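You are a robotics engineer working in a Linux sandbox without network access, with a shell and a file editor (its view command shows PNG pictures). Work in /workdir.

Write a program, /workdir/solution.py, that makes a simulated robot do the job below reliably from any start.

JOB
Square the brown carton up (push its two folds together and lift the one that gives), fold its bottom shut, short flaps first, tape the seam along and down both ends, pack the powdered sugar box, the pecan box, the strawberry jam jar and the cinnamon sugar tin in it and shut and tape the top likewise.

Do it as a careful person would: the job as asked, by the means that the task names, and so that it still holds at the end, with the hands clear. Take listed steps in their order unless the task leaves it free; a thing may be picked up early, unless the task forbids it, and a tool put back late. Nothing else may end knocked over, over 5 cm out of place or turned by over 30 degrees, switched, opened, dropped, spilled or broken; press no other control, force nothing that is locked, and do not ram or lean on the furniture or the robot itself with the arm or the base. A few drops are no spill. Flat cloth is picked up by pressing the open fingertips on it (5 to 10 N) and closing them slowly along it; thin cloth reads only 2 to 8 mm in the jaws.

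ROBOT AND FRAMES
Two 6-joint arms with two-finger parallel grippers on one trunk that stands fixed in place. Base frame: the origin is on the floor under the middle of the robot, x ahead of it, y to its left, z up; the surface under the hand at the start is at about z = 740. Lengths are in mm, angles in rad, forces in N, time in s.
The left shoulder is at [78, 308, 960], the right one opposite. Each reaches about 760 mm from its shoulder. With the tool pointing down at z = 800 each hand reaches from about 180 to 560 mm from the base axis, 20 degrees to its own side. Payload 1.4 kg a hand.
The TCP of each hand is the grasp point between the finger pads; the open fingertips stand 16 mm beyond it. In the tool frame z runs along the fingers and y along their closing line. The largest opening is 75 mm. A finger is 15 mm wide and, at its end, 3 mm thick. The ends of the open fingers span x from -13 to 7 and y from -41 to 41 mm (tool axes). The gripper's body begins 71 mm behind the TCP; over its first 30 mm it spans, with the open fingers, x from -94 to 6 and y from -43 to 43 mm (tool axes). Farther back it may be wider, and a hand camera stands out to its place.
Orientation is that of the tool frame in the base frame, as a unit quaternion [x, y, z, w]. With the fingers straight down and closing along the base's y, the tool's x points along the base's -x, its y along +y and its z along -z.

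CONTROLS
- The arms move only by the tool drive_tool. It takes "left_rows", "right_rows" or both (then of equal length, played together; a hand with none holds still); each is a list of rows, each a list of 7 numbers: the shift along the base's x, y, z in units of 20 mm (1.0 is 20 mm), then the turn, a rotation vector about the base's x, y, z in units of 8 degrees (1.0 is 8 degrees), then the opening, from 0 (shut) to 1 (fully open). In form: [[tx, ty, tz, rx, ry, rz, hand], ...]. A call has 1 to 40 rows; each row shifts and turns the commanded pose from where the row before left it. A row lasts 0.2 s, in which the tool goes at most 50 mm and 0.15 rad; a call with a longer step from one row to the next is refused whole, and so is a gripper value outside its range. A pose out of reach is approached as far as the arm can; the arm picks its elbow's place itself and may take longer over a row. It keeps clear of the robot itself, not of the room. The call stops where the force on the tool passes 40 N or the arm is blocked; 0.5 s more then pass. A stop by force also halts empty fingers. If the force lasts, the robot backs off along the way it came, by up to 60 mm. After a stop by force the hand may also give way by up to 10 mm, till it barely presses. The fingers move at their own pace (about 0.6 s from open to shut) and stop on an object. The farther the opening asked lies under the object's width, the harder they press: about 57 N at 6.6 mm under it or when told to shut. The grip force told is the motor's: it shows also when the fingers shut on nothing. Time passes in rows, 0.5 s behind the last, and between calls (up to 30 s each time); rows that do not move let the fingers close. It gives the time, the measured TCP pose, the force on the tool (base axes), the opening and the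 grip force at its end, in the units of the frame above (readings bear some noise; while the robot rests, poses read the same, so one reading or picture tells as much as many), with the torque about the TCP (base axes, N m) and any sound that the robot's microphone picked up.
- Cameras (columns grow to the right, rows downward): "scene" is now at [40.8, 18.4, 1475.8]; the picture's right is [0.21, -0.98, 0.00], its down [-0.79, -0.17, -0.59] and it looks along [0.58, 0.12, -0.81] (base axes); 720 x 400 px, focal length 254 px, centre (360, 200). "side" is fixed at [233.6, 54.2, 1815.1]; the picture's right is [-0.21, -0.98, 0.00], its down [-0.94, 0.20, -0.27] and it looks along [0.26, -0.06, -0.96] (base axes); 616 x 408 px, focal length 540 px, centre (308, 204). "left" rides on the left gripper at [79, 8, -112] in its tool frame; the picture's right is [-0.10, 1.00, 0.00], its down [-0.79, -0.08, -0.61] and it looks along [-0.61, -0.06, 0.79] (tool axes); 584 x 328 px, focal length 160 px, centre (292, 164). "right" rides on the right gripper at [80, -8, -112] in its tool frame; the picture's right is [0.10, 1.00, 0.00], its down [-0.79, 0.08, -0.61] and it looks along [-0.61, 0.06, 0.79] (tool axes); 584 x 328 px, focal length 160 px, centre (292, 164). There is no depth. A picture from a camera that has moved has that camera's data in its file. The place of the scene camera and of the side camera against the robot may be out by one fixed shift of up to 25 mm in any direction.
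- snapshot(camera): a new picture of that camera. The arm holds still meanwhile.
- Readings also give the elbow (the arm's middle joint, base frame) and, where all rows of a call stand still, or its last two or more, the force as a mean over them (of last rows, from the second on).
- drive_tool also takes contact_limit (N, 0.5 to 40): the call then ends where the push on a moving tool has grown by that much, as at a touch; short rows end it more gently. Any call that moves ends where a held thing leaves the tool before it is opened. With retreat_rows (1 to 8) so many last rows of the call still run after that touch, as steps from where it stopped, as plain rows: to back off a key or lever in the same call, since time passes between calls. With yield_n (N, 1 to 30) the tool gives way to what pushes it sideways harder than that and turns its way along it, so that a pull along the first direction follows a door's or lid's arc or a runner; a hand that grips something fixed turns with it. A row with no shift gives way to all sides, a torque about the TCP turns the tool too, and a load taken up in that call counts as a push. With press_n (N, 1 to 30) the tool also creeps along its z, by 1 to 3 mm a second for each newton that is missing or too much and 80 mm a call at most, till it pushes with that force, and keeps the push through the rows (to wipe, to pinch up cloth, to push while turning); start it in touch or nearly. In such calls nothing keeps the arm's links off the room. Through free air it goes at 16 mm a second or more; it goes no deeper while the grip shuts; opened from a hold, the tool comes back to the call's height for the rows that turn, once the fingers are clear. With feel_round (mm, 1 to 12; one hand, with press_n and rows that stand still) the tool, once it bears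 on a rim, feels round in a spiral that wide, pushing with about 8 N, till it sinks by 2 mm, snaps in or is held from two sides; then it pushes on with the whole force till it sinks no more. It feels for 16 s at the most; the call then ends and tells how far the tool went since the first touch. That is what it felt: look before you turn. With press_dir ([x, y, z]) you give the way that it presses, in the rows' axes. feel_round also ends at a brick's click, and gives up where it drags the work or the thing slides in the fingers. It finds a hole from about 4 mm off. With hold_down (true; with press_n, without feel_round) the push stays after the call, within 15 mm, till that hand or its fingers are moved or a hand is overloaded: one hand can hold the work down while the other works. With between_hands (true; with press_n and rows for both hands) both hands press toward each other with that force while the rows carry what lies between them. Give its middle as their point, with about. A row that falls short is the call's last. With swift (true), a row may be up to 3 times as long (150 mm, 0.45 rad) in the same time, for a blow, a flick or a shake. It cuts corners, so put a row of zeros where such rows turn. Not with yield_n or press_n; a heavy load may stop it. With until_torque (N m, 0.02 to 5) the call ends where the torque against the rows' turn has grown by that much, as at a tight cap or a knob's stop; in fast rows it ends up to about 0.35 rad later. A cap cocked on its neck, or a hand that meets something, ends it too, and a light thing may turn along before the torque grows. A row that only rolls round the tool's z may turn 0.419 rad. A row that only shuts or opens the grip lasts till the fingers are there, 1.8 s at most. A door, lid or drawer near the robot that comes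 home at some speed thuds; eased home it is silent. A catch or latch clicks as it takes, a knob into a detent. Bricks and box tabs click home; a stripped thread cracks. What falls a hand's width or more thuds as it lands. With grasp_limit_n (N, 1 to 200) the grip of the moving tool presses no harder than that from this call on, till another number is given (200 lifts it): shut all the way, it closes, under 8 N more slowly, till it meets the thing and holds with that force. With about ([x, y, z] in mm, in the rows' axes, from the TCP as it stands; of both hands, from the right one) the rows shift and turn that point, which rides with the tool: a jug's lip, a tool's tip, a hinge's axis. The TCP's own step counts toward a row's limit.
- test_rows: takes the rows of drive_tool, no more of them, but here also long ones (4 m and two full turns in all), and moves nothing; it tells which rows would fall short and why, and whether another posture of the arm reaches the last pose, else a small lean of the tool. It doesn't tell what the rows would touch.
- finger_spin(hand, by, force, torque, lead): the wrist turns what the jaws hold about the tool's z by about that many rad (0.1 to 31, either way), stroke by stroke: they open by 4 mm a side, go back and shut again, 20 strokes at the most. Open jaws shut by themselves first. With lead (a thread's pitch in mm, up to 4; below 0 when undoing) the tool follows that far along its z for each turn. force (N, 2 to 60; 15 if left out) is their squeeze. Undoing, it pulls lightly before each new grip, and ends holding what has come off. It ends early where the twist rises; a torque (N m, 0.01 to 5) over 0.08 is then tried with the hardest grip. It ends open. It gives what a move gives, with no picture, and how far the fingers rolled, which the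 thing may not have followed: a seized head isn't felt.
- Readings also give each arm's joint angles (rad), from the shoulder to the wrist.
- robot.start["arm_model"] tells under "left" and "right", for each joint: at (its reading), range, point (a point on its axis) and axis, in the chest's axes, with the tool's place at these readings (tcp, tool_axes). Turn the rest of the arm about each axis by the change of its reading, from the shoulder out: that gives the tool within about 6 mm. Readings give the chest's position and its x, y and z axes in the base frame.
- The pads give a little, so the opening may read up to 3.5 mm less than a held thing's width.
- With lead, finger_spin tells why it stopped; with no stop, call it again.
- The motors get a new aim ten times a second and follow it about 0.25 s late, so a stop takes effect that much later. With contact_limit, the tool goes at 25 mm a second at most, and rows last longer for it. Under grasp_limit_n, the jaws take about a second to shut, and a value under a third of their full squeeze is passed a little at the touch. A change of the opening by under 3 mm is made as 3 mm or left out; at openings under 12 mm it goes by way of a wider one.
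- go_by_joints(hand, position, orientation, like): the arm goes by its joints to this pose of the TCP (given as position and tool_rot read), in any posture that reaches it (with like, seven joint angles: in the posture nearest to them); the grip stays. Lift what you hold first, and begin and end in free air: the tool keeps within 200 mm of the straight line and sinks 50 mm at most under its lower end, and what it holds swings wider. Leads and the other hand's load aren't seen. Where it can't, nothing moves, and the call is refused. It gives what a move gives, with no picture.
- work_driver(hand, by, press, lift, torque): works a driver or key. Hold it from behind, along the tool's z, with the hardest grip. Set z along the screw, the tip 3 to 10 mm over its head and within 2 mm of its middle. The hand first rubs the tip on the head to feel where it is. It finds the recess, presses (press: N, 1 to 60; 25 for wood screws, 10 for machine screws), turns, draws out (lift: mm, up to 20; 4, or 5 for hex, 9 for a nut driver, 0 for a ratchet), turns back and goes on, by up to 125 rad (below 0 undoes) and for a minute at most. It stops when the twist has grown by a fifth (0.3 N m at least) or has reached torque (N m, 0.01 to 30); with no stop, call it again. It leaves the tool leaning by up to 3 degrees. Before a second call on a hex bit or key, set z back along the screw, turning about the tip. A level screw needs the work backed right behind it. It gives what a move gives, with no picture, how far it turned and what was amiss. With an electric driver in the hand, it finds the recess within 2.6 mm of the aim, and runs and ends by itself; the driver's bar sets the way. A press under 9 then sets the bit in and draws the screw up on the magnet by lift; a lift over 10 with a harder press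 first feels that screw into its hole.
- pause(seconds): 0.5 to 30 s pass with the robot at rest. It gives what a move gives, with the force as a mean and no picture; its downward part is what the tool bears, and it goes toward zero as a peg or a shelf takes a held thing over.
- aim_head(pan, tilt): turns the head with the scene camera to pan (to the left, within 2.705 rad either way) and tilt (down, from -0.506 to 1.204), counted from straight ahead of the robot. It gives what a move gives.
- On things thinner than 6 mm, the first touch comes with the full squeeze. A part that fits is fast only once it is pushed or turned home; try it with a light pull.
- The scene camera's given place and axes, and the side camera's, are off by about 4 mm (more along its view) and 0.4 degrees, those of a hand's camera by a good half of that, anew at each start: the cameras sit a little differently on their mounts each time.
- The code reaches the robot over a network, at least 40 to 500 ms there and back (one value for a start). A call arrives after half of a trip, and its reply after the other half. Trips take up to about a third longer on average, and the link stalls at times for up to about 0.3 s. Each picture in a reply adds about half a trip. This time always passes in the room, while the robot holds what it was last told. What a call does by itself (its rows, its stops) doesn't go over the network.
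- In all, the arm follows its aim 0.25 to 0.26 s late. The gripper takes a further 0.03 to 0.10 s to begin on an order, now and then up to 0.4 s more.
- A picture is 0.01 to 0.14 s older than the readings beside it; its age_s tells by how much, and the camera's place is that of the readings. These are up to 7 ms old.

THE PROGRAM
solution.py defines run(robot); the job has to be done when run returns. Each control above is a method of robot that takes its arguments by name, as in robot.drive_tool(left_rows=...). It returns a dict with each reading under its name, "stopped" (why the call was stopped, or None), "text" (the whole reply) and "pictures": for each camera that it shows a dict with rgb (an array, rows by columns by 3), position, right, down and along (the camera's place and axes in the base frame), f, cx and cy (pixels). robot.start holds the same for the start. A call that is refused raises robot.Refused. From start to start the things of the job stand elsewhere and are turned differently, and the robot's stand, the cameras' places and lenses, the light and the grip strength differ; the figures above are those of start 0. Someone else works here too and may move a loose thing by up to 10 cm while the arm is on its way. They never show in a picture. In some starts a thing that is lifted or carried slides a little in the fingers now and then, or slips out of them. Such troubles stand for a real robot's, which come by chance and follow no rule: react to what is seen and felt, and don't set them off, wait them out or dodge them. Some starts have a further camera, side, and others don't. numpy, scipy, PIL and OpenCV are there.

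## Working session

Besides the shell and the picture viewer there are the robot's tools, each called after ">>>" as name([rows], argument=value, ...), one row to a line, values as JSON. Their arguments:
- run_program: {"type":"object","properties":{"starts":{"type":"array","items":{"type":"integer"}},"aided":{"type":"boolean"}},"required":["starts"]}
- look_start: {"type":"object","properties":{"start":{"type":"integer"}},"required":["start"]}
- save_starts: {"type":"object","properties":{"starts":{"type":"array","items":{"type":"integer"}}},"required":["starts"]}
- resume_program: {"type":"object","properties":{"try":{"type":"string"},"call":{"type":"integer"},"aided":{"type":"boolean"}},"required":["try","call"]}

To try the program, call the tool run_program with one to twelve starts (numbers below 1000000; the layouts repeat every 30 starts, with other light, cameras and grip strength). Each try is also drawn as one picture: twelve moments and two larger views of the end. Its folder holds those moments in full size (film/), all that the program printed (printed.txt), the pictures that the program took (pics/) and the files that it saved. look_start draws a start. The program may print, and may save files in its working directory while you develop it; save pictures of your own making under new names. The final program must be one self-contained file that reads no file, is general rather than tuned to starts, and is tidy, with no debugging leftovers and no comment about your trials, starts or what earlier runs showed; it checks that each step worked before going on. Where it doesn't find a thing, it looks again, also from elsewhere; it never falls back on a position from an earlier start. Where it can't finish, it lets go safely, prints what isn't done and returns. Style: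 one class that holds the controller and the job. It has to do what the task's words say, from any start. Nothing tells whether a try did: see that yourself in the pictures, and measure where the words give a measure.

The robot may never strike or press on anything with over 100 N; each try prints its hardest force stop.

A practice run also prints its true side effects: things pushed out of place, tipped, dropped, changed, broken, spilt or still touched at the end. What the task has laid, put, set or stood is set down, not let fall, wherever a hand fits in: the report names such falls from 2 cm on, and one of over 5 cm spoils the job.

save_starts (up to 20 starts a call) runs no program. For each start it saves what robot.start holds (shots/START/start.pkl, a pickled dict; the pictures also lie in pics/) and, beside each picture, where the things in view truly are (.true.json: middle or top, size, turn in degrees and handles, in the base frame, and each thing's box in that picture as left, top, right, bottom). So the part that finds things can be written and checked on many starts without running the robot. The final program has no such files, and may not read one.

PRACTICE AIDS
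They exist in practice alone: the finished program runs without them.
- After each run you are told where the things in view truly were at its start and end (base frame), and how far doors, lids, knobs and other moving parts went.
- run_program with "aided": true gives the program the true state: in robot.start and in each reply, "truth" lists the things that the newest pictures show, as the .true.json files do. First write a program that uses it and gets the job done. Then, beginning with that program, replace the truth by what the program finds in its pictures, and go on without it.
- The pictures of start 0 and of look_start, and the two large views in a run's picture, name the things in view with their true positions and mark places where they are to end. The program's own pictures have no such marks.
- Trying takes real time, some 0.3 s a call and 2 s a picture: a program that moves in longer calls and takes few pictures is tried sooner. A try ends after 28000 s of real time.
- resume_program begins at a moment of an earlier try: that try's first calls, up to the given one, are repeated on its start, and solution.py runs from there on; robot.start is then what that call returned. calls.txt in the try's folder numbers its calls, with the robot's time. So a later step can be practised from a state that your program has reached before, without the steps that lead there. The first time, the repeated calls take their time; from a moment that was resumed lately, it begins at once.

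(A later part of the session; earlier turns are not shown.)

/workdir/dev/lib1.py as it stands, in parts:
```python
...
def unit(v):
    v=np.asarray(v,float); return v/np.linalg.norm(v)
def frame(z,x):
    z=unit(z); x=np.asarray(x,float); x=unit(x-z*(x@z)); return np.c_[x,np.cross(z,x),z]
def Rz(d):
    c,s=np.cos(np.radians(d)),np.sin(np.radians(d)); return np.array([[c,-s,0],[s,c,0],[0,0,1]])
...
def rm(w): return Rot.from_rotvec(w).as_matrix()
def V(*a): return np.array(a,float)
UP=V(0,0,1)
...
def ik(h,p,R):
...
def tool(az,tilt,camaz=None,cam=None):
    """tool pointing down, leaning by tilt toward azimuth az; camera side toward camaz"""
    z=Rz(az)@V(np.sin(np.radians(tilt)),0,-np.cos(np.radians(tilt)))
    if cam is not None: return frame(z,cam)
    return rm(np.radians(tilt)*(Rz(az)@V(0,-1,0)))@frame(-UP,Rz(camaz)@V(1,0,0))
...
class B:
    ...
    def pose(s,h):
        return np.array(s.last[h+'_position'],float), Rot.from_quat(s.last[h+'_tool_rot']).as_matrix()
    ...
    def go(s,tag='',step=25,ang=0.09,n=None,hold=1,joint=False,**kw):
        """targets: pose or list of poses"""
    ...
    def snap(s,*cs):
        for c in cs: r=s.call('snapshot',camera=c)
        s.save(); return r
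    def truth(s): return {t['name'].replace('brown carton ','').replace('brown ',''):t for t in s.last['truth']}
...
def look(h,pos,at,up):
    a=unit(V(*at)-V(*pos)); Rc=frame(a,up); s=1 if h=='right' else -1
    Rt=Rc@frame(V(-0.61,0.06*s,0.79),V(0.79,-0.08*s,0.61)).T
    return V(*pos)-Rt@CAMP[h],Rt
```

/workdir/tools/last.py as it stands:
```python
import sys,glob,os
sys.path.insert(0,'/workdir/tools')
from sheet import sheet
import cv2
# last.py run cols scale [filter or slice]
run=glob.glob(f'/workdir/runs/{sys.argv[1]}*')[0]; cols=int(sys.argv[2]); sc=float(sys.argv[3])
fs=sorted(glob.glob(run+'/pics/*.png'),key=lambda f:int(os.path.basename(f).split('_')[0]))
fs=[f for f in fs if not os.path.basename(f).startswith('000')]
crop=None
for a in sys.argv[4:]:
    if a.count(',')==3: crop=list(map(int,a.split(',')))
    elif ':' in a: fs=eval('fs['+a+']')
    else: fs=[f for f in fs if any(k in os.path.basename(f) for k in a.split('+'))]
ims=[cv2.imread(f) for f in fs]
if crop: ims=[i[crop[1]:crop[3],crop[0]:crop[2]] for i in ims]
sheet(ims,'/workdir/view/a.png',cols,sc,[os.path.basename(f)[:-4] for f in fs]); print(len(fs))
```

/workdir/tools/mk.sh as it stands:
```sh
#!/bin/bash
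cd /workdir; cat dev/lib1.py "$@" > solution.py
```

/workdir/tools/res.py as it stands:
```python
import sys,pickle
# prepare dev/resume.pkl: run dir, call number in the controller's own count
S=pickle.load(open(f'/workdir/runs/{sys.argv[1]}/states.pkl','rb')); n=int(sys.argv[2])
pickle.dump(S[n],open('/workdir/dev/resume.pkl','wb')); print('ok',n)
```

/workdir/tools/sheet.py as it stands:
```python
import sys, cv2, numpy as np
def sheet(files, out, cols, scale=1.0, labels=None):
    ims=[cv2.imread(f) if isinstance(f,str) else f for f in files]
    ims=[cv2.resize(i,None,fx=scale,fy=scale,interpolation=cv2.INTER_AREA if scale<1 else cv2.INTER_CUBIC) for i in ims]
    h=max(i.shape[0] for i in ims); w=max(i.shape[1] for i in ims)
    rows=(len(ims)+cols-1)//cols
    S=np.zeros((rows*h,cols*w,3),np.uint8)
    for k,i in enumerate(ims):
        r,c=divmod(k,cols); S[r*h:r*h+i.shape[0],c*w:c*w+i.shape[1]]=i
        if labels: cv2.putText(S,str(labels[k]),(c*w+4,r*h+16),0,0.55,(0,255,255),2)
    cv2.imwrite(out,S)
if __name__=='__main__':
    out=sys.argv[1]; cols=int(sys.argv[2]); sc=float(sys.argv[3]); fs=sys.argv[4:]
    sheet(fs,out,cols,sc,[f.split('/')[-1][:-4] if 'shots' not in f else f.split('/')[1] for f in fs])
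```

View /workdir/view/a.png

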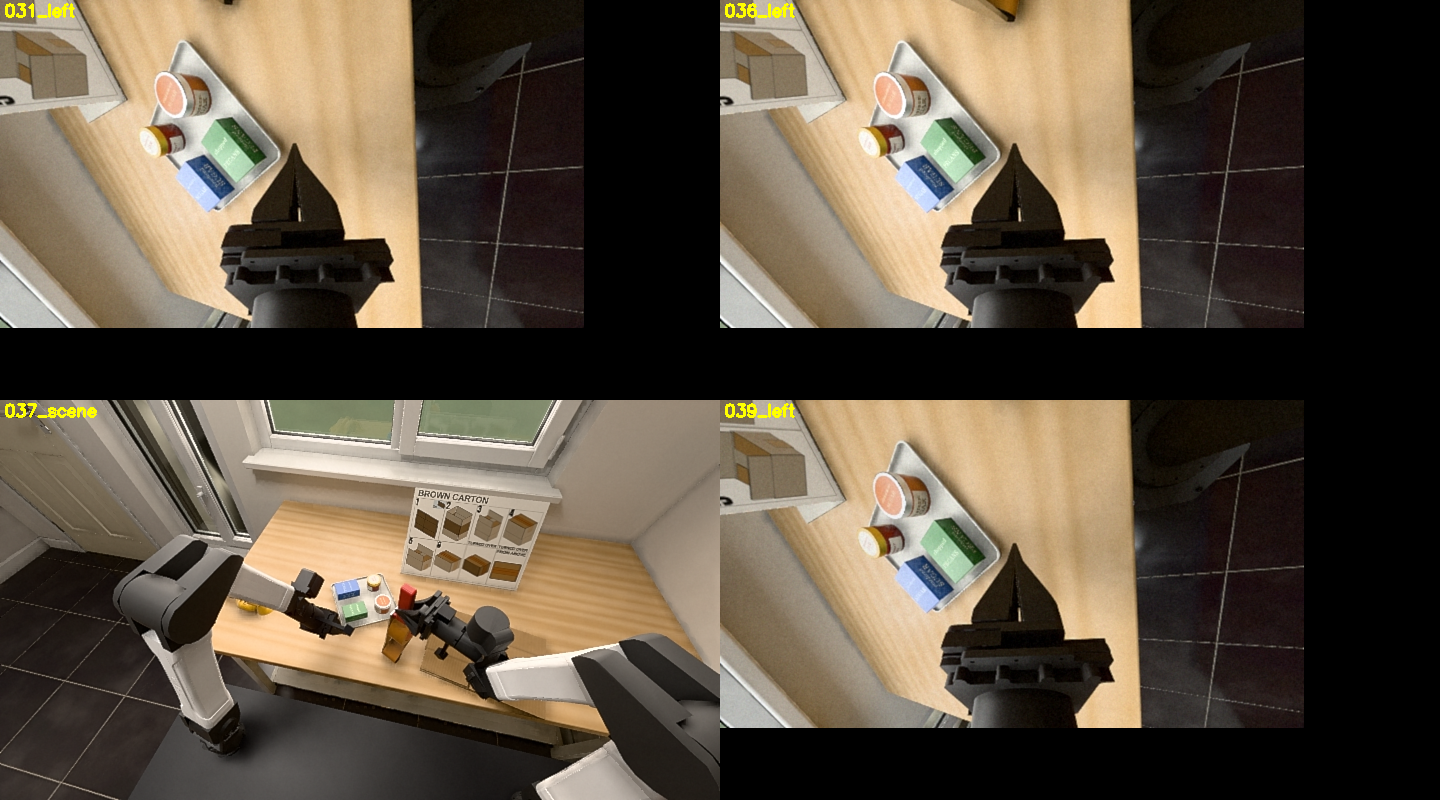

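```bash
cd /workdir && cat >> dev/lib1.py <<'EOF'
def lookat(h,pos,at,zmin=800,leads=(15,25)):
    best=None; pos=V(*pos); d=unit(V(*at)-pos); u0=unit(np.cross(d,V(0.01,0.02,1)))
    for a in range(0,360,15):
        for lead in leads:
            up=rm(d*np.radians(a))@u0
            p,R=look(h,pos,pos+d*np.cos(np.radians(lead))-up*np.sin(np.radians(lead)),up); m=ik(h,p,R)[1]
            m=min(m,(min((p+R@V(*x))[2] for x in [(0,0,16),(-94,60,-71),(-94,-60,-71),(95,0,-112)])-zmin)/2)
            if best is None or m>best[0]: best=(m,p,R)
    if best[0]<0: print('  !! lookat',best[0])
    return best[1:]
EOF
python3 tools/res.py 028_start0 28 && cat > dev/e10.py <<'EOF'
def run(robot):
    b=B(robot)
    GR,Gp=b.mem['G']; gt=lambda *x: GR@V(*x)+Gp
    d=Rz(150)@V(1,0,0)
    def gun(p,phi):
        gx=-UP*np.cos(np.radians(phi))+d*np.sin(np.radians(phi)); gz=np.cross(-UP,-d)
        R=frame(gz,gx)@GR.T
        return V(*p)-R@gt(143,-52,29),R
    S=V(430,-45,751)
    def ro():
        p,R=b.pose('right'); print('    roller',p+R@gt(143,-52,29), b.truth().get('red tape gun',{}).get('centre'))
    b.quiet=True
    b.go('l',left=(V(360,200,900),tool(-50,25,camaz=-100)))
    b.go('l',left=lookat('left',V(470,130,850),V(390,-15,760),zmin=805),joint=True); b.snap('left'); b.quiet=False
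    b.go('up',right=gun(S+d*90+UP*40,0),fr=(0,0,0),step=6); ro(); b.snap('left')
    b.go('dn',right=gun(S+d*120,0),fr=-UP*6,step=6); ro(); b.snap('left')
    for phi in (25,40,55):
        b.go(f'phi{phi}',right=gun(S+d*120,phi),step=10); ro(); b.snap('left')
    b.go('up',right=gun(S+d*130+UP*40,55),fr=(0,0,0),step=6); ro(); b.snap('left')
    b.go('up',right=gun(S+d*130+UP*80,20),step=6); ro(); b.snap('left')
EOF
tools/mk.sh dev/e10.py
```

```text
ok 28
```

>>> resume_program(try="runs/028_start0", call=28, aided=true)

```text
start 0: the program ran to its end; ended at 83 s after 17 calls; force stops 0; side effects: gc gun is still touched; picture: runs/029_start0/film.png
truly, at the start (base frame, mm): brown carton middle [454.0, -240.0, 742.0], turned -102.0 degrees; powdered sugar box middle [575.0, 171.0, 762.0], turned -152.0 degrees; brown carton inside top [405.0, -230.0, 813.0], turned -102.0 degrees; pecan box middle [491.0, 125.0, 760.0], turned -152.0 degrees; strawberry jam jar middle [622.0, 85.0, 766.0], turned -152.0 degrees; cinnamon sugar tin middle [538.0, 39.0, 764.0], turned -152.0 degrees; brown carton front bottom flap middle [364.0, -221.0, 742.0], turned to 0.0 degrees (shut 90.0, open 0.0); brown carton left bottom flap middle [374.0, -193.0, 748.0], turned to 0.0 degrees (shut 90.0, open 0.0); brown carton back bottom flap middle [335.0, -358.0, 751.0], turned to 0.0 degrees (shut 90.0, open 0.0); brown carton left wall middle [460.0, -211.0, 748.0], turned to 2.0 degrees (shut 90.0, open 0.0); brown carton back wall middle [424.0, -377.0, 751.0], turned to 178.0 degrees (shut 90.0, open 0.0); brown carton left top flap middle [545.0, -229.0, 748.0], turned to 0.0 degrees (shut 90.0, open 0.0); brown carton front top flap middle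 [543.0, -260.0, 742.0], turned to 0.0 degrees (shut 90.0, open 0.0); yellow napkin middle [486.0, 499.0, 764.0], its own corners [[453.0, 529.0, 741.0], [474.0, 381.0, 745.0], [515.0, 525.0, 799.0], [494.0, 623.0, 729.0]], 22% lying open; brown carton back top flap middle [514.0, -396.0, 751.0], turned to 0.0 degrees (shut 90.0, open 0.0); red tape gun middle [509.0, -581.0, 769.0], turned 13.0 degrees
truly, at the end (base frame, mm): brown carton middle [446.0, -224.0, 742.0], turned -102.0 degrees; powdered sugar box middle [575.0, 171.0, 762.0], turned -152.0 degrees; brown carton inside top [398.0, -214.0, 813.0], turned -102.0 degrees; pecan box middle [491.0, 125.0, 760.0], turned -152.0 degrees; strawberry jam jar middle [622.0, 85.0, 766.0], turned -152.0 degrees; cinnamon sugar tin middle [538.0, 39.0, 764.0], turned -152.0 degrees; red tape gun middle [410.0, -48.0, 928.0], turned 165.0 degrees; toppings tray middle [556.0, 106.0, 746.0], turned -152.0 degrees; brown carton left bottom flap middle [367.0, -177.0, 748.0], turned to 0.0 degrees (shut 90.0, open 0.0); brown carton left wall middle [452.0, -195.0, 748.0], turned to 2.0 degrees (shut 90.0, open 0.0); brown carton front bottom flap middle [357.0, -205.0, 742.0], turned to 0.0 degrees (shut 90.0, open 0.0); brown carton left top flap middle [538.0, -213.0, 748.0], turned to 0.0 degrees (shut 90.0, open 0.0); brown carton front top flap middle [535.0, -243.0, 742.0], turned to 0.1 degrees (shut 90.0, open 0.0); brown carton back bottom flap middle [328.0, -342.0, 751.0], turned to 0.0 degrees (shut 90.0, open 0.0); brown carton back wall middle [417.0, -361.0, 751.0], turned to 178.0 degrees (shut 90.0, open 0.0); brown carton back top flap middle [506.0, -380.0, 750.0], turned to 0.1 degrees (shut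 90.0, open 0.0)
truly, parts that move: brown carton front bottom flap turns from 90 (shut) to 0 (open) degrees: 0 at the start, 0 to 0 on the way, 0 at the end; brown carton left bottom flap turns from 90 (shut) to 0 (open) degrees: 0 at the start, 0 to 0 on the way, 0 at the end; brown carton back bottom flap turns from 90 (shut) to 0 (open) degrees: 0 at the start, 0 to 0 on the way, 0 at the end; brown carton left wall turns from 90 (shut) to 0 (open) degrees: 2 at the start, 2 to 2 on the way, 2 at the end; brown carton back wall turns from 90 (shut) to 0 (open) degrees: 178 at the start, 178 to 178 on the way, 178 at the end; brown carton left top flap turns from 90 (shut) to 0 (open) degrees: 0 at the start, 0 to 0 on the way, 0 at the end; brown carton front top flap turns from 90 (shut) to 0 (open) degrees: 0 at the start, 0 to 0.1 on the way, 0.1 at the end; brown carton back top flap turns from 90 (shut) to 0 (open) degrees: 0 at the start, 0 to 0.1 on the way, 0.1 at the end
#32 up r t64 p [381.6 -20.8 983.9] e [ -0.7  -3.3 -20.1] dq [-0.   1.3  0.6  2.  -0.3 -1.2] F [ -0.1  -2.  -12.6] w 21.8 
    roller [342.9 -12.5 771.7] [395.0, -39.0, 909.0]
#34 dn r t67 p [359.   -4.5 966.7] e [ 2.6 -2.   2.6] dq [-0.3 -0.3  0.  -0.1  0.1 -1. ] F [-0.1 -3.8  9.7] w 21.8 
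    roller [333.4  12.3 753. ] [379.0, -21.0, 895.0]
#36 phi25 r t70 p [436.4 -47.9 934.7] e [ 4.9 -2.   5.4] dq [-0.2 -0.3 -0.2 -0.8 -0.8 -1.2] F [-5.  -2.1  5.5] w 21.8 
    roller [339.   14.1 752.3] [432.0, -49.0, 862.0]
#38 phi40 r t72 p [471.4 -66.5 895.3] e [3.6 0.4 3.6] dq [ 0.2 -0.6 -0.3  0.5 -0.7 -0.6] F [-4.7  0.6  7.3] w 21.8 
    roller [332.6  16.  752. ] [450.0, -57.0, 829.0]
#40 phi55 r t74 p [506.  -80.1 883.4] e [11.4  2.2 38.8] dq [-0.1 -2.7 -1.9 -3.9  0.7  0.8] F [-5.  -0.3 14.8] w 21.8 
    roller [350.1  17.9 770.8] [478.0, -64.0, 826.0]
#42 up r t77 p [490.  -78.5 881.1] e [ 4.1 -1.2 -3.5] dq [-0.1  1.1 -0.5 -1.  -1.1  0.8] F [ 5.1 -0.6 -9.5] w 21.8 
    roller [322.9  22.8 789.3] [456.0, -65.0, 823.0]
#44 up r t83 p [ 416.5  -39.  1003.2] e [  7.6  -6.1 -16. ] dq [-0.3  1.1  0.1  2.1 -2.4 -1.3] F [ 6.6 -0.1 -7.8] w 21.8 
    roller [321.1  11.7 816.3] [410.0, -48.0, 928.0]
```

```bash
cd /workdir && python3 tools/last.py 029 3 1.6 -8: 130,0,450,220
```

```text
8
```

View /workdir/view/a.png

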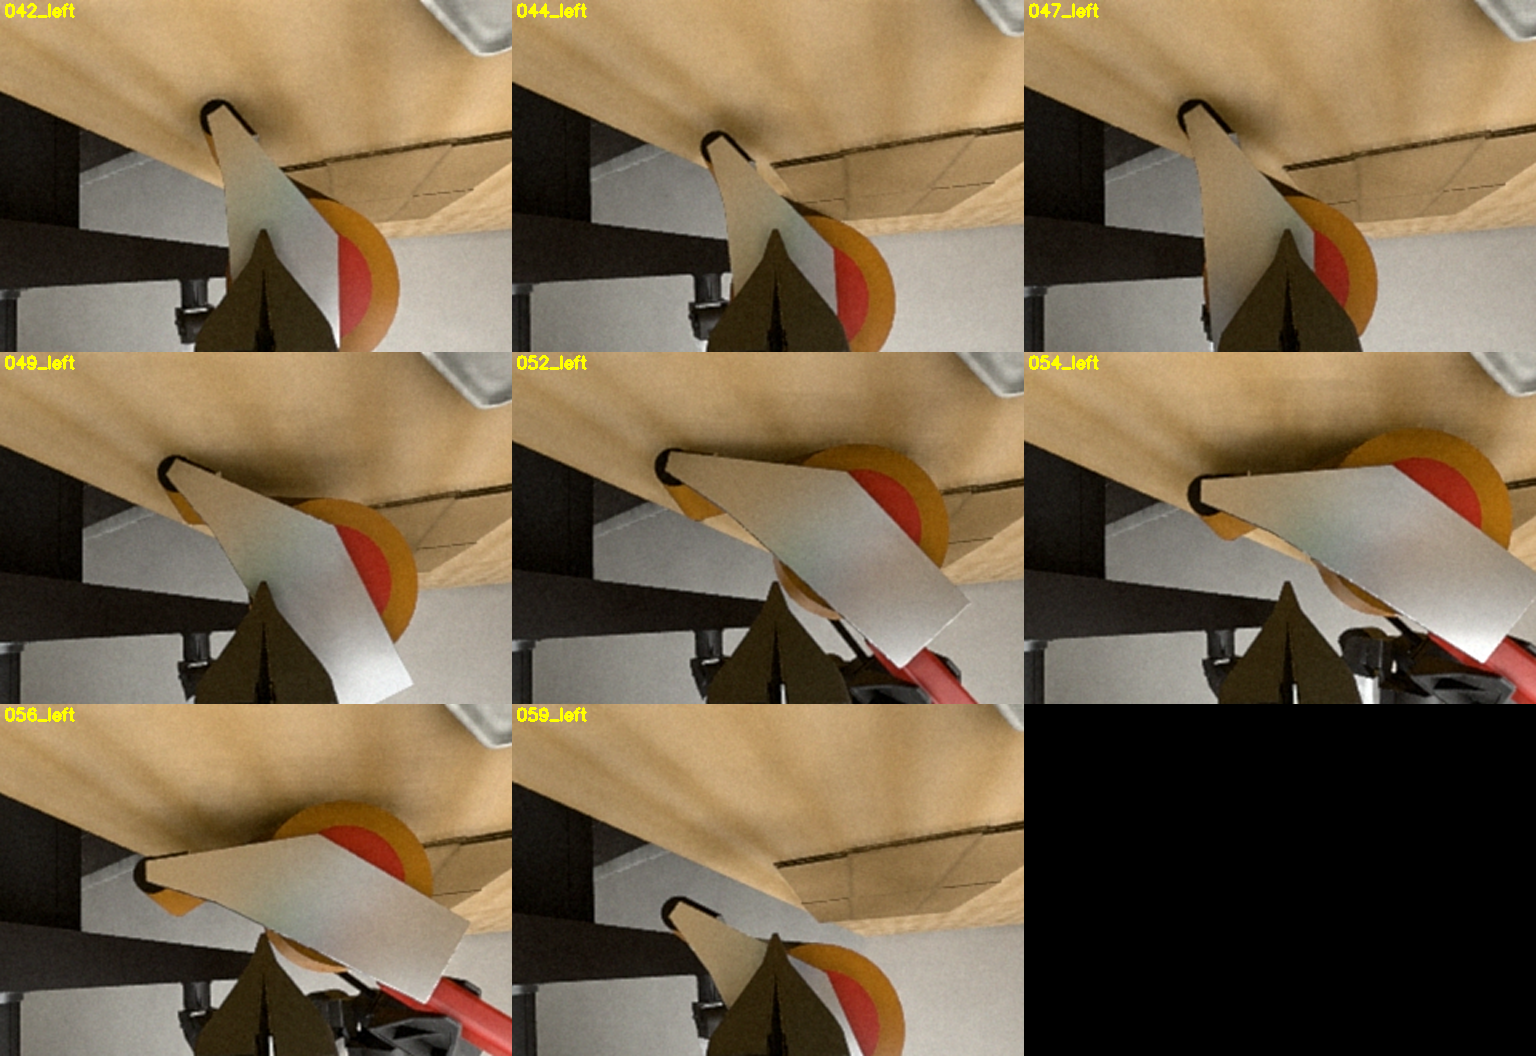

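```bash
cd /workdir; ls dev tools runs | head -100; cat dev/lib1.py
```

```text
dev:
e1.py
e10.py
e2.py
e3.py
e4.py
e5.py
e6.py
e7.py
e8.py
e9.py
lib0.py
lib1.py
resume.pkl
vis0.py

runs:
003_start0
004_start0
005_start0
005_start1
006_start0
007_start0
008_start0
009_start0
010_start0
011_start23
011_start9
012_start0
013_start0
014_start0
015_start0
016_start0
017_start0
018_start0
019_start0
020_start0
021_start0
022_start0
023_start0
024_start0
025_start0
026_start0
027_start0
028_start0
029_start0

tools:
crop.py
kin.py
last.py
mk.sh
res.py
sheet.py
import numpy as np, time, json, os, pickle, sys
from scipy.spatial.transform import Rotation as Rot
np.set_printoptions(precision=1, suppress=True, linewidth=170)
def unit(v):
    v=np.asarray(v,float); return v/np.linalg.norm(v)
def frame(z,x):
    z=unit(z); x=np.asarray(x,float); x=unit(x-z*(x@z)); return np.c_[x,np.cross(z,x),z]
def Rz(d):
    c,s=np.cos(np.radians(d)),np.sin(np.radians(d)); return np.array([[c,-s,0],[s,c,0],[0,0,1]])
def Ry(d):
    c,s=np.cos(np.radians(d)),np.sin(np.radians(d)); return np.array([[c,0,s],[0,1,0],[-s,0,c]])
def Rx(d):
    c,s=np.cos(np.radians(d)),np.sin(np.radians(d)); return np.array([[1,0,0],[0,c,-s],[0,s,c]])
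def rv(R): return Rot.from_matrix(R).as_rotvec()
def rm(w): return Rot.from_rotvec(w).as_matrix()
def V(*a): return np.array(a,float)
UP=V(0,0,1)
DOWN=frame([0,0,-1],[-1,0,0])
LO=np.array([-148,-88,2,-88,-88,-118.]); HI=np.array([148,118,168,88,88,118.])
T0=np.array([[0,0,1],[0,1,0],[-1,0,0.]])
FR=np.array([0.36,0.98,1.05,1.3,1.05,0.8])
HS=('left','right')
KP=np.array([80,80,80,10,10,10.])
def base(h): return np.array([60,300 if h=='left' else -300,960.])
def ik(h,p,R):
    W=np.asarray(p,float)-166.3*R[:,2]-44*R[:,0]-base(h)
    q1=np.degrees(np.arctan2(W[1],W[0])); M=Rz(-q1)@R@T0.T
    z=M[:,0]; q5=np.degrees(np.arcsin(np.clip(z[1],-1,1))); ph=np.degrees(np.arctan2(-z[2],z[0]))
    if ph<-120: ph+=360
    N=Rz(-q5)@Ry(-ph)@M; q6=np.degrees(np.arctan2(N[2,1],N[1,1]))
    r=np.hypot(W[0],W[1])-20-74*np.cos(np.radians(ph)); hh=W[2]+74*np.sin(np.radians(ph))
    d=np.hypot(r,hh); a,b=264,252.3
    c=(d*d-a*a-b*b)/(2*a*b)
    e=np.arccos(np.clip(c,-1,1)); q2=np.degrees(np.arctan2(r,hh)-np.arctan2(b*np.sin(e),a+b*np.cos(e)))
    q3=np.degrees(e)+13.76; q4=ph-(q2+q3-90)
    q=np.array([q1,q2,q3,q4,q5,q6])
    return q,min((q-LO).min(),(HI-q).min(),np.degrees(e)-10-max(0,d-a-b))
def fk(h,q,full=False):
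    R=Rz(q[0]); P=[base(h)+R@[20,0,0]]
    R=R@Ry(q[1]); P.append(P[-1]+R@[0,0,264]); R=R@Ry(q[2]-90); P.append(P[-1]+R@[245,0,60])
    R=R@Ry(q[3]); P.append(P[-1]+R@[74,0,0]); R=R@Rz(q[4])@Rx(q[5])@T0
    p=P[-1]+R@[44,0,166.3]
    return (p,R,P) if full else (p,R)
def jac(h,q):
    p,R=fk(h,q); J=np.zeros((6,6))
    for j in range(6):
        d=np.zeros(6); d[j]=0.01; p2,R2=fk(h,q+d)
        J[:3,j]=(p2-p)/1000/np.radians(0.01); J[3:,j]=rv(R2@R.T)/np.radians(0.01)
    return J
def tool(az,tilt,camaz=None,cam=None):
    """tool pointing down, leaning by tilt toward azimuth az; camera side toward camaz"""
    z=Rz(az)@V(np.sin(np.radians(tilt)),0,-np.cos(np.radians(tilt)))
    if cam is not None: return frame(z,cam)
    return rm(np.radians(tilt)*(Rz(az)@V(0,-1,0)))@frame(-UP,Rz(camaz)@V(1,0,0))
def tip(p,R,off=(-3,0,16)): return (np.asarray(p,float)-R@np.array(off,float),R)
CAMP={'left':np.array([79,8,-112.]),'right':np.array([80,-8,-112.])}
class B:
    def __init__(s,robot):
        s.r=robot; s.last=robot.start; s.quiet=False
        if os.path.exists('/workdir/dev/resume.pkl') and robot.start['t']>0:
            st=pickle.load(open('/workdir/dev/resume.pkl','rb')); s.__dict__.update(st); s.n0=st['n']
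        else:
            s.qd={h:s.q(h) for h in HS}; s.cmd={h:s.pose(h) for h in HS}
            s.fr={h:np.zeros(6) for h in HS}; s.load={h:np.zeros(6) for h in HS}
            s.grip={h:min(1,s.last[h+'_grip_width']/75) for h in HS}; s.n=0; s.mem={}
        s.F=s.mem.setdefault('F',{h:np.zeros(3) for h in HS})
        s.states={}
    def call(s,name,**kw):
        r=getattr(s.r,name)(**kw); s.n+=1
        if 'left_position' in r: s.last=r
        else: s.last={**s.last,**{k:v for k,v in r.items() if k in('truth','pictures')}}
        return r
    def save(s):
        s.states[s.n]=pickle.loads(pickle.dumps({k:getattr(s,k) for k in ('qd','cmd','fr','load','grip','n','mem')}))
        pickle.dump(s.states,open('states.pkl','wb'))
    def pose(s,h):
        return np.array(s.last[h+'_position'],float), Rot.from_quat(s.last[h+'_tool_rot']).as_matrix()
    def q(s,h):
        j=np.degrees(s.last[h+'_joint angles']); g=-1 if h=='left' else 1
        return V(g*j[0],j[1],j[3],j[4],-g*(j[5]-90),g*j[6])
    def aim(s,h): return fk(h,s.qd[h])
    def show(s,tag,hs=HS):
        s.save()
        if s.quiet and not s.last['stopped']: return
        for h in hs:
            p,R=s.pose(h); a=s.aim(h)
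            print(f"#{s.n} {tag} {h[0]} t{s.last['t']:.0f} p",p,'e',p-a[0],'dq',s.q(h)-s.qd[h],'F',np.array(s.last[h+'_ft_force']),'w',s.last[h+'_grip_width'],s.last['stopped'] or '')
        for l in s.last['text'].split('\n'):
            if not l.startswith(('t:','left_','right_','chest','head','left joints','right joints','stop')): print('   >>',l[:250])
    def play(s,tag,paths,G={},hold=0,F={},**kw):
        rows={}
        for h,path in paths.items():
            p0,R0=s.cmd[h]; rr=[]; g=float(G.get(h,s.grip[h]))
            F0=s.F[h]; F1=np.array(F.get(h,F0),float); s.F[h]=F1
            for i,q in enumerate(path):
                Fi=F0+(F1-F0)*(i+1)/len(path); ff=0
                W=s.mem.get('W'+h)
                if Fi.any() or W:
                    Rq=fk(h,q)[1]; w=np.r_[Fi,np.cross(Rq@s.mem.get('at'+h,V(0,0,0)),Fi)/1000]
                    if W: w=w+np.r_[UP*W[0],np.cross(Rq@W[1],UP*W[0])/1000]
                    ff=np.degrees(jac(h,q).T@w/KP)
                s.fr[h]=np.clip(s.fr[h]+6*(q-s.qd[h]),-FR,FR); s.qd[h]=q
                p,R=fk(h,np.clip(q+s.fr[h]+s.load[h]+ff,LO+[0,0,16,.5,.5,.5],HI-.5))
                d=p-p0; w=rv(R@R0.T); k=min(1,49/(np.linalg.norm(d)+1e-9),0.148/(np.linalg.norm(w)+1e-9)); d*=k; w*=k
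                rr.append([*map(float,d/20),*map(float,np.degrees(w)/8),g]); p0,R0=p0+d,rm(w)@R0
            rows[h+'_rows']=rr+[[0,0,0,0,0,0,g]]*hold; s.cmd[h]=(p0,R0); s.grip[h]=g
        N=len(next(iter(rows.values())))
        for k in range(0,N,40):
            s.call('drive_tool',**{a:b[k:k+40] for a,b in rows.items()},**kw)
            if s.last['stopped'] or 'out of reach' in s.last['text']:
                for h in paths: s.cmd[h]=s.pose(h); s.qd[h]=s.q(h); s.fr[h]=np.zeros(6); s.F[h]=np.zeros(3)
                break
        s.show(tag,list(paths)); return s.last
    def go(s,tag='',step=25,ang=0.09,n=None,hold=1,joint=False,**kw):
        """targets: pose or list of poses"""
        T={h:kw.pop(h) for h in HS if h in kw}
        G={h:kw.pop('g'+h[0]) for h in HS if 'g'+h[0] in kw}
        F={h:kw.pop('f'+h[0]) for h in HS if 'f'+h[0] in kw}
        for h in [*G,*F]:
            if h not in T: T[h]=s.aim(h)
        T={h:(t if isinstance(t,list) else [t]) for h,t in T.items()}
        K=max(len(t) for t in T.values())
        cur={h:s.aim(h) for h in T}; out={h:[] for h in T}
        for k in range(K):
            nx={}
            for h,t in T.items():
                p,R=t[min(k,len(t)-1)]; nx[h]=(np.array(p,float),cur[h][1] if R is None else R)
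            def path(h,n):
                (p0,R0),(p,R)=cur[h],nx[h]; us=np.arange(1,n+1)/n
                if joint:
                    a,b=ik(h,p0,R0)[0],ik(h,p,R)[0]; return [fk(h,a+(b-a)*u) for u in us]
                w=rv(R@R0.T); return [(p0+(p-p0)*u,rm(w*u)@R0) for u in us]
            m=n or 1
            if n is None:
                for h in T:
                    P=[cur[h]]+path(h,6)
                    for a,b in zip(P,P[1:]): m=max(m,int(np.ceil(6*max(np.linalg.norm(a[0]-b[0])/step,np.linalg.norm(rv(b[1]@a[1].T))/ang)-1e-6)))
            for h in T:
                q,mg=ik(h,*nx[h])
                if mg<0: print('   !! unreachable',tag,h,nx[h][0],q,mg)
                out[h]+=[ik(h,*x)[0] for x in path(h,m)]
            cur=nx
        return s.play(tag,out,G,hold,F,**kw)
    def settle(s,tag,*hs,tol=1.5,k=3):
        for i in range(k):
            todo=[h for h in hs if np.linalg.norm(s.pose(h)[0]-s.aim(h)[0])>tol or np.abs(s.q(h)-s.qd[h]).max()>0.7]
            if not todo: break
            for h in todo:
                e=np.clip(s.qd[h],LO+1,HI-1)-s.q(h); same=(e*s.fr[h]>=0)
                s.load[h]=s.load[h]+e
                s.fr[h]=np.where(same|(np.abs(e)<0.15),s.fr[h],np.clip(s.fr[h]+6*e,-FR,FR))
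            qq=s.quiet; s.quiet=True
            s.play(tag,{h:[s.qd[h]] for h in todo},hold=2); s.quiet=qq
        s.show(tag+'*',hs)
    def snap(s,*cs):
        for c in cs: r=s.call('snapshot',camera=c)
        s.save(); return r
    def truth(s): return {t['name'].replace('brown carton ','').replace('brown ',''):t for t in s.last['truth']}
    def state(s,tag=''):
        T=s.truth(); c=T.get('carton'); i=T.get('inside')
        print('   ~',tag,'C',c and (c['centre'],c['yaw'],c['tilt']),'I',i and i['top'],' '.join(f"{''.join(w[:1] for w in n.split()) if 'wall' in n else n[0]+n.split()[1][0].upper()}={t['now']:g}" for n,t in sorted(T.items(),key=lambda x:x[0].split()[1:]+[x[0]]) if 'now' in t))
    def tipz(s,h):
        p,R=s.pose(h); return (p+R@V(-3,0,16))[2]-740
def look(h,pos,at,up):
    a=unit(V(*at)-V(*pos)); Rc=frame(a,up); s=1 if h=='right' else -1
    Rt=Rc@frame(V(-0.61,0.06*s,0.79),V(0.79,-0.08*s,0.61)).T
    return V(*pos)-Rt@CAMP[h],Rt
def lookat(h,pos,at,zmin=800,leads=(15,25)):
    best=None; pos=V(*pos); d=unit(V(*at)-pos); u0=unit(np.cross(d,V(0.01,0.02,1)))
    for a in range(0,360,15):
        for lead in leads:
            up=rm(d*np.radians(a))@u0
            p,R=look(h,pos,pos+d*np.cos(np.radians(lead))-up*np.sin(np.radians(lead)),up); m=ik(h,p,R)[1]
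            m=min(m,(min((p+R@V(*x))[2] for x in [(0,0,16),(-94,60,-71),(-94,-60,-71),(95,0,-112)])-zmin)/2)
            if best is None or m>best[0]: best=(m,p,R)
    if best[0]<0: print('  !! lookat',best[0])
    return best[1:]
```

```bash
cd /workdir; cat dev/e9.py; cat dev/e10.py; cat tools/mk.sh tools/res.py tools/last.py; cat shots/0/pics/*scene.true.json | head -c 5000
```

```text
def run(robot):
    b=B(robot); g=b.truth()['red tape gun']
    O=V(*g['centre'][:2],740); C=Rz(g['yaw']); P=lambda x,y,z: O+C@V(x,y,z)
    R=frame(-UP,C@V(1,0,0)); H=V(-70,-17,29)
    print(ik('right',P(*H),R))
    b.go('up',right=(P(*H)+V(-30,30,110),R),joint=True)
    b.go('dn',right=(P(*H)+V(0,0,45),R)); b.settle('s','right')
    b.go('dn',right=(P(*H),R),step=10); b.settle('s','right')
    b.snap('right')
    b.go('grip',gr=0,n=4)
    b.go('lift',right=(P(*H)+V(-10,10,100),R),step=10); b.snap('right'); print(b.truth().get('red tape gun'))
    b.mem['G']=(R.T@C,R.T@(O-P(*H)))
    # show: tool pointing left, roller down
    R2=frame(Rz(50)@V(1,0,0),-UP+Rz(50)@V(0,-1,0)*0.3); p2=V(470,-120,1080)
    print(ik('right',p2,R2))
    b.go('show',right=[(V(400,-450,950),tool(0,30,camaz=90)),(p2,R2)],joint=True); b.snap('scene'); print(b.truth().get('red tape gun'))
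    G=lambda x,y,z: b.pose('right')[0]+b.pose('right')[1]@(b.mem['G'][0]@V(x,y,z)+b.mem['G'][1])
    print('roller',G(143,-52,29))
def run(robot):
    b=B(robot)
    GR,Gp=b.mem['G']; gt=lambda *x: GR@V(*x)+Gp
    d=Rz(150)@V(1,0,0)
    def gun(p,phi):
        gx=-UP*np.cos(np.radians(phi))+d*np.sin(np.radians(phi)); gz=np.cross(-UP,-d)
        R=frame(gz,gx)@GR.T
        return V(*p)-R@gt(143,-52,29),R
    S=V(430,-45,751)
    def ro():
        p,R=b.pose('right'); print('    roller',p+R@gt(143,-52,29), b.truth().get('red tape gun',{}).get('centre'))
    b.quiet=True
    b.go('l',left=(V(360,200,900),tool(-50,25,camaz=-100)))
    b.go('l',left=lookat('left',V(470,130,850),V(390,-15,760),zmin=805),joint=True); b.snap('left'); b.quiet=False
    b.go('up',right=gun(S+d*90+UP*40,0),fr=(0,0,0),step=6); ro(); b.snap('left')
    b.go('dn',right=gun(S+d*120,0),fr=-UP*6,step=6); ro(); b.snap('left')
    for phi in (25,40,55):
        b.go(f'phi{phi}',right=gun(S+d*120,phi),step=10); ro(); b.snap('left')
    b.go('up',right=gun(S+d*130+UP*40,55),fr=(0,0,0),step=6); ro(); b.snap('left')
    b.go('up',right=gun(S+d*130+UP*80,20),step=6); ro(); b.snap('left')
#!/bin/bash
cd /workdir; cat dev/lib1.py "$@" > solution.py
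import sys,pickle
# prepare dev/resume.pkl: run dir, call number in the controller's own count
S=pickle.load(open(f'/workdir/runs/{sys.argv[1]}/states.pkl','rb')); n=int(sys.argv[2])
pickle.dump(S[n],open('/workdir/dev/resume.pkl','wb')); print('ok',n)
import sys,glob,os
sys.path.insert(0,'/workdir/tools')
from sheet import sheet
import cv2
# last.py run cols scale [filter or slice]
run=glob.glob(f'/workdir/runs/{sys.argv[1]}*')[0]; cols=int(sys.argv[2]); sc=float(sys.argv[3])
fs=sorted(glob.glob(run+'/pics/*.png'),key=lambda f:int(os.path.basename(f).split('_')[0]))
fs=[f for f in fs if not os.path.basename(f).startswith('000')]
crop=None
for a in sys.argv[4:]:
    if a.count(',')==3: crop=list(map(int,a.split(',')))
    elif ':' in a: fs=eval('fs['+a+']')
    else: fs=[f for f in fs if any(k in os.path.basename(f) for k in a.split('+'))]
ims=[cv2.imread(f) for f in fs]
if crop: ims=[i[crop[1]:crop[3],crop[0]:crop[2]] for i in ims]
sheet(ims,'/workdir/view/a.png',cols,sc,[os.path.basename(f)[:-4] for f in fs]); print(len(fs))
{"time_s": 0.0, "things": [{"name": "brown carton", "centre": [454.0, -240.0, 742.0], "size": [200.0, 111.0, 4.0], "yaw": -102.0, "tilt": 0, "foot_top_z": [740.0, 743.0]}, {"name": "powdered sugar box", "centre": [575.0, 171.0, 762.0], "size": [50.0, 80.0, 36.0], "yaw": -152.0, "tilt": 0, "foot_top_z": [744.0, 780.0], "box": [334, 179, 360, 201]}, {"name": "brown carton inside", "top": [405.0, -230.0, 813.0], "size": [188.0, 128.0], "yaw": -102.0}, {"name": "pecan box", "centre": [491.0, 125.0, 760.0], "size": [48.0, 76.0, 32.0], "yaw": -152.0, "tilt": 0, "foot_top_z": [744.0, 776.0], "box": [342, 201, 368, 223]}, {"name": "strawberry jam jar", "centre": [622.0, 85.0, 766.0], "size": [50.0, 50.0, 44.0], "yaw": -152.0, "tilt": 0, "foot_top_z": [744.0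, 788.0], "box": [367, 174, 381, 192]}, {"name": "cinnamon sugar tin", "centre": [538.0, 39.0, 764.0], "size": [55.0, 55.0, 40.0], "yaw": -152.0, "tilt": 0, "foot_top_z": [744.0, 784.0], "box": [374, 194, 391, 214]}, {"name": "brown carton front bottom flap", "centre": [364.0, -221.0, 742.0], "handles": [[344.0, -184.0, 742.0]], "moves": "turns", "axis": [0.21, 0.98, 0.0], "pivot": [399.0, -229.0, 742.0], "now": 0.0, "shut_open": [90.0, 0.0], "box": [425, 251, 494, 297]}, {"name": "brown carton left bottom flap", "centre": [374.0, -193.0, 748.0], "handles": [[343.0, -209.0, 749.0]], "moves": "turns", "axis": [-0.21, -0.98, 0.03], "pivot": [409.0, -200.0, 748.0], "now": 0.0, "shut_open": [90.0, 0.0], "box": [426, 247, 477, 285]}, {"name": "brown carton back bottom flap", "centre": [335.0, -358.0, 751.0], "handles": [[302.0, -384.0, 751.0]], "moves": "turns", "axis": [-0.21, -0.98, 0.0], "pivot": [370.0, -366.0, 751.0], "now": 0.0, "shut_open": [90.0, 0.0], "box": [475, 265, 551, 318]}, {"name": "brown carton left wall", "centre": [460.0, -211.0, 748.0], "moves": "turns", "axis": [-0.98, 0.21, 0.0], "pivot": [445.0, -279.0, 749.0], "now": 2.0, "shut_open": [90.0, 0.0], "box": [431, 220, 483, 264]}, {"name": "brown carton back wall", "centre": [424.0, -377.0, 751.0], "moves": "turns", "axis": [-0.98, 0.21, 0.0], "pivot": [403.0, -475.0, 749.0], "now": 178.0, "shut_open": [90.0, 0.0], "box": [477, 234, 553, 294]}, {"name": "brown carton left top flap", "centre": [545.0, -229.0, 748.0], "handles": [[572.0, -235.0, 748.0]], "moves": "turns", "axis": [0.21, 0.98, -0.03], "pivot": [511.0, -222.0, 748.0], "now": 0.0, "shut_open": [90.0, 0.0], "box": [440, 205, 485, 234]}, {"name": "brown carton front top flap", "centre": [543.0, -260.0, 742.0], "handles": [[570.0, -265.0, 742.0]],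 "moves": "turns", "axis": [-0.21, -0.98, 0.0], "pivot": [508.0, -252.0, 742.0], "now": 0.0, "shut_open": [90.0, 0.0], "box": [441, 215, 487, 235]}, {"name": "yellow napkin", "centre": [486.0, 499.0, 764.0], "corners": [[426.0, 423.0, 741.0], [474.0, 381.0, 745.0], [576.0, 560.0, 749.0], [487.0, 633.0, 740.0]], "top_z": 820.0, "own_corners": [[453.0, 529.0, 741.0], [474.0, 381.0, 745.0], [515.0, 525.0, 799.0], [494.0, 623.0, 729.0]], "lies_open": 0.22, "box": [220, 173, 282, 216]}, {"name": "brown carton back top flap", "centre": [514.0, -396.0, 751.0], "handles": [[540.0, -402.0, 751.0]], "moves": "turns", "axis": [0.21, 0.98, 0.0], "pivot": [479.0, -389.0, 751.0], "now": 0.0, "shut_open": [90.0, 0.0], "box": [484, 217, 551, 257]}, {"name": "red tape gun", "centre": [509.0, -581.0, 769.0], "size": [307.0, 125.0, 58.0], "yaw": 13.0, "tilt": 0, "foot_top_z": [740.0, 798.0], "handles": [[421.0, -619.0, 769.0]], "box": [559, 200, 627, 301]}]}
```

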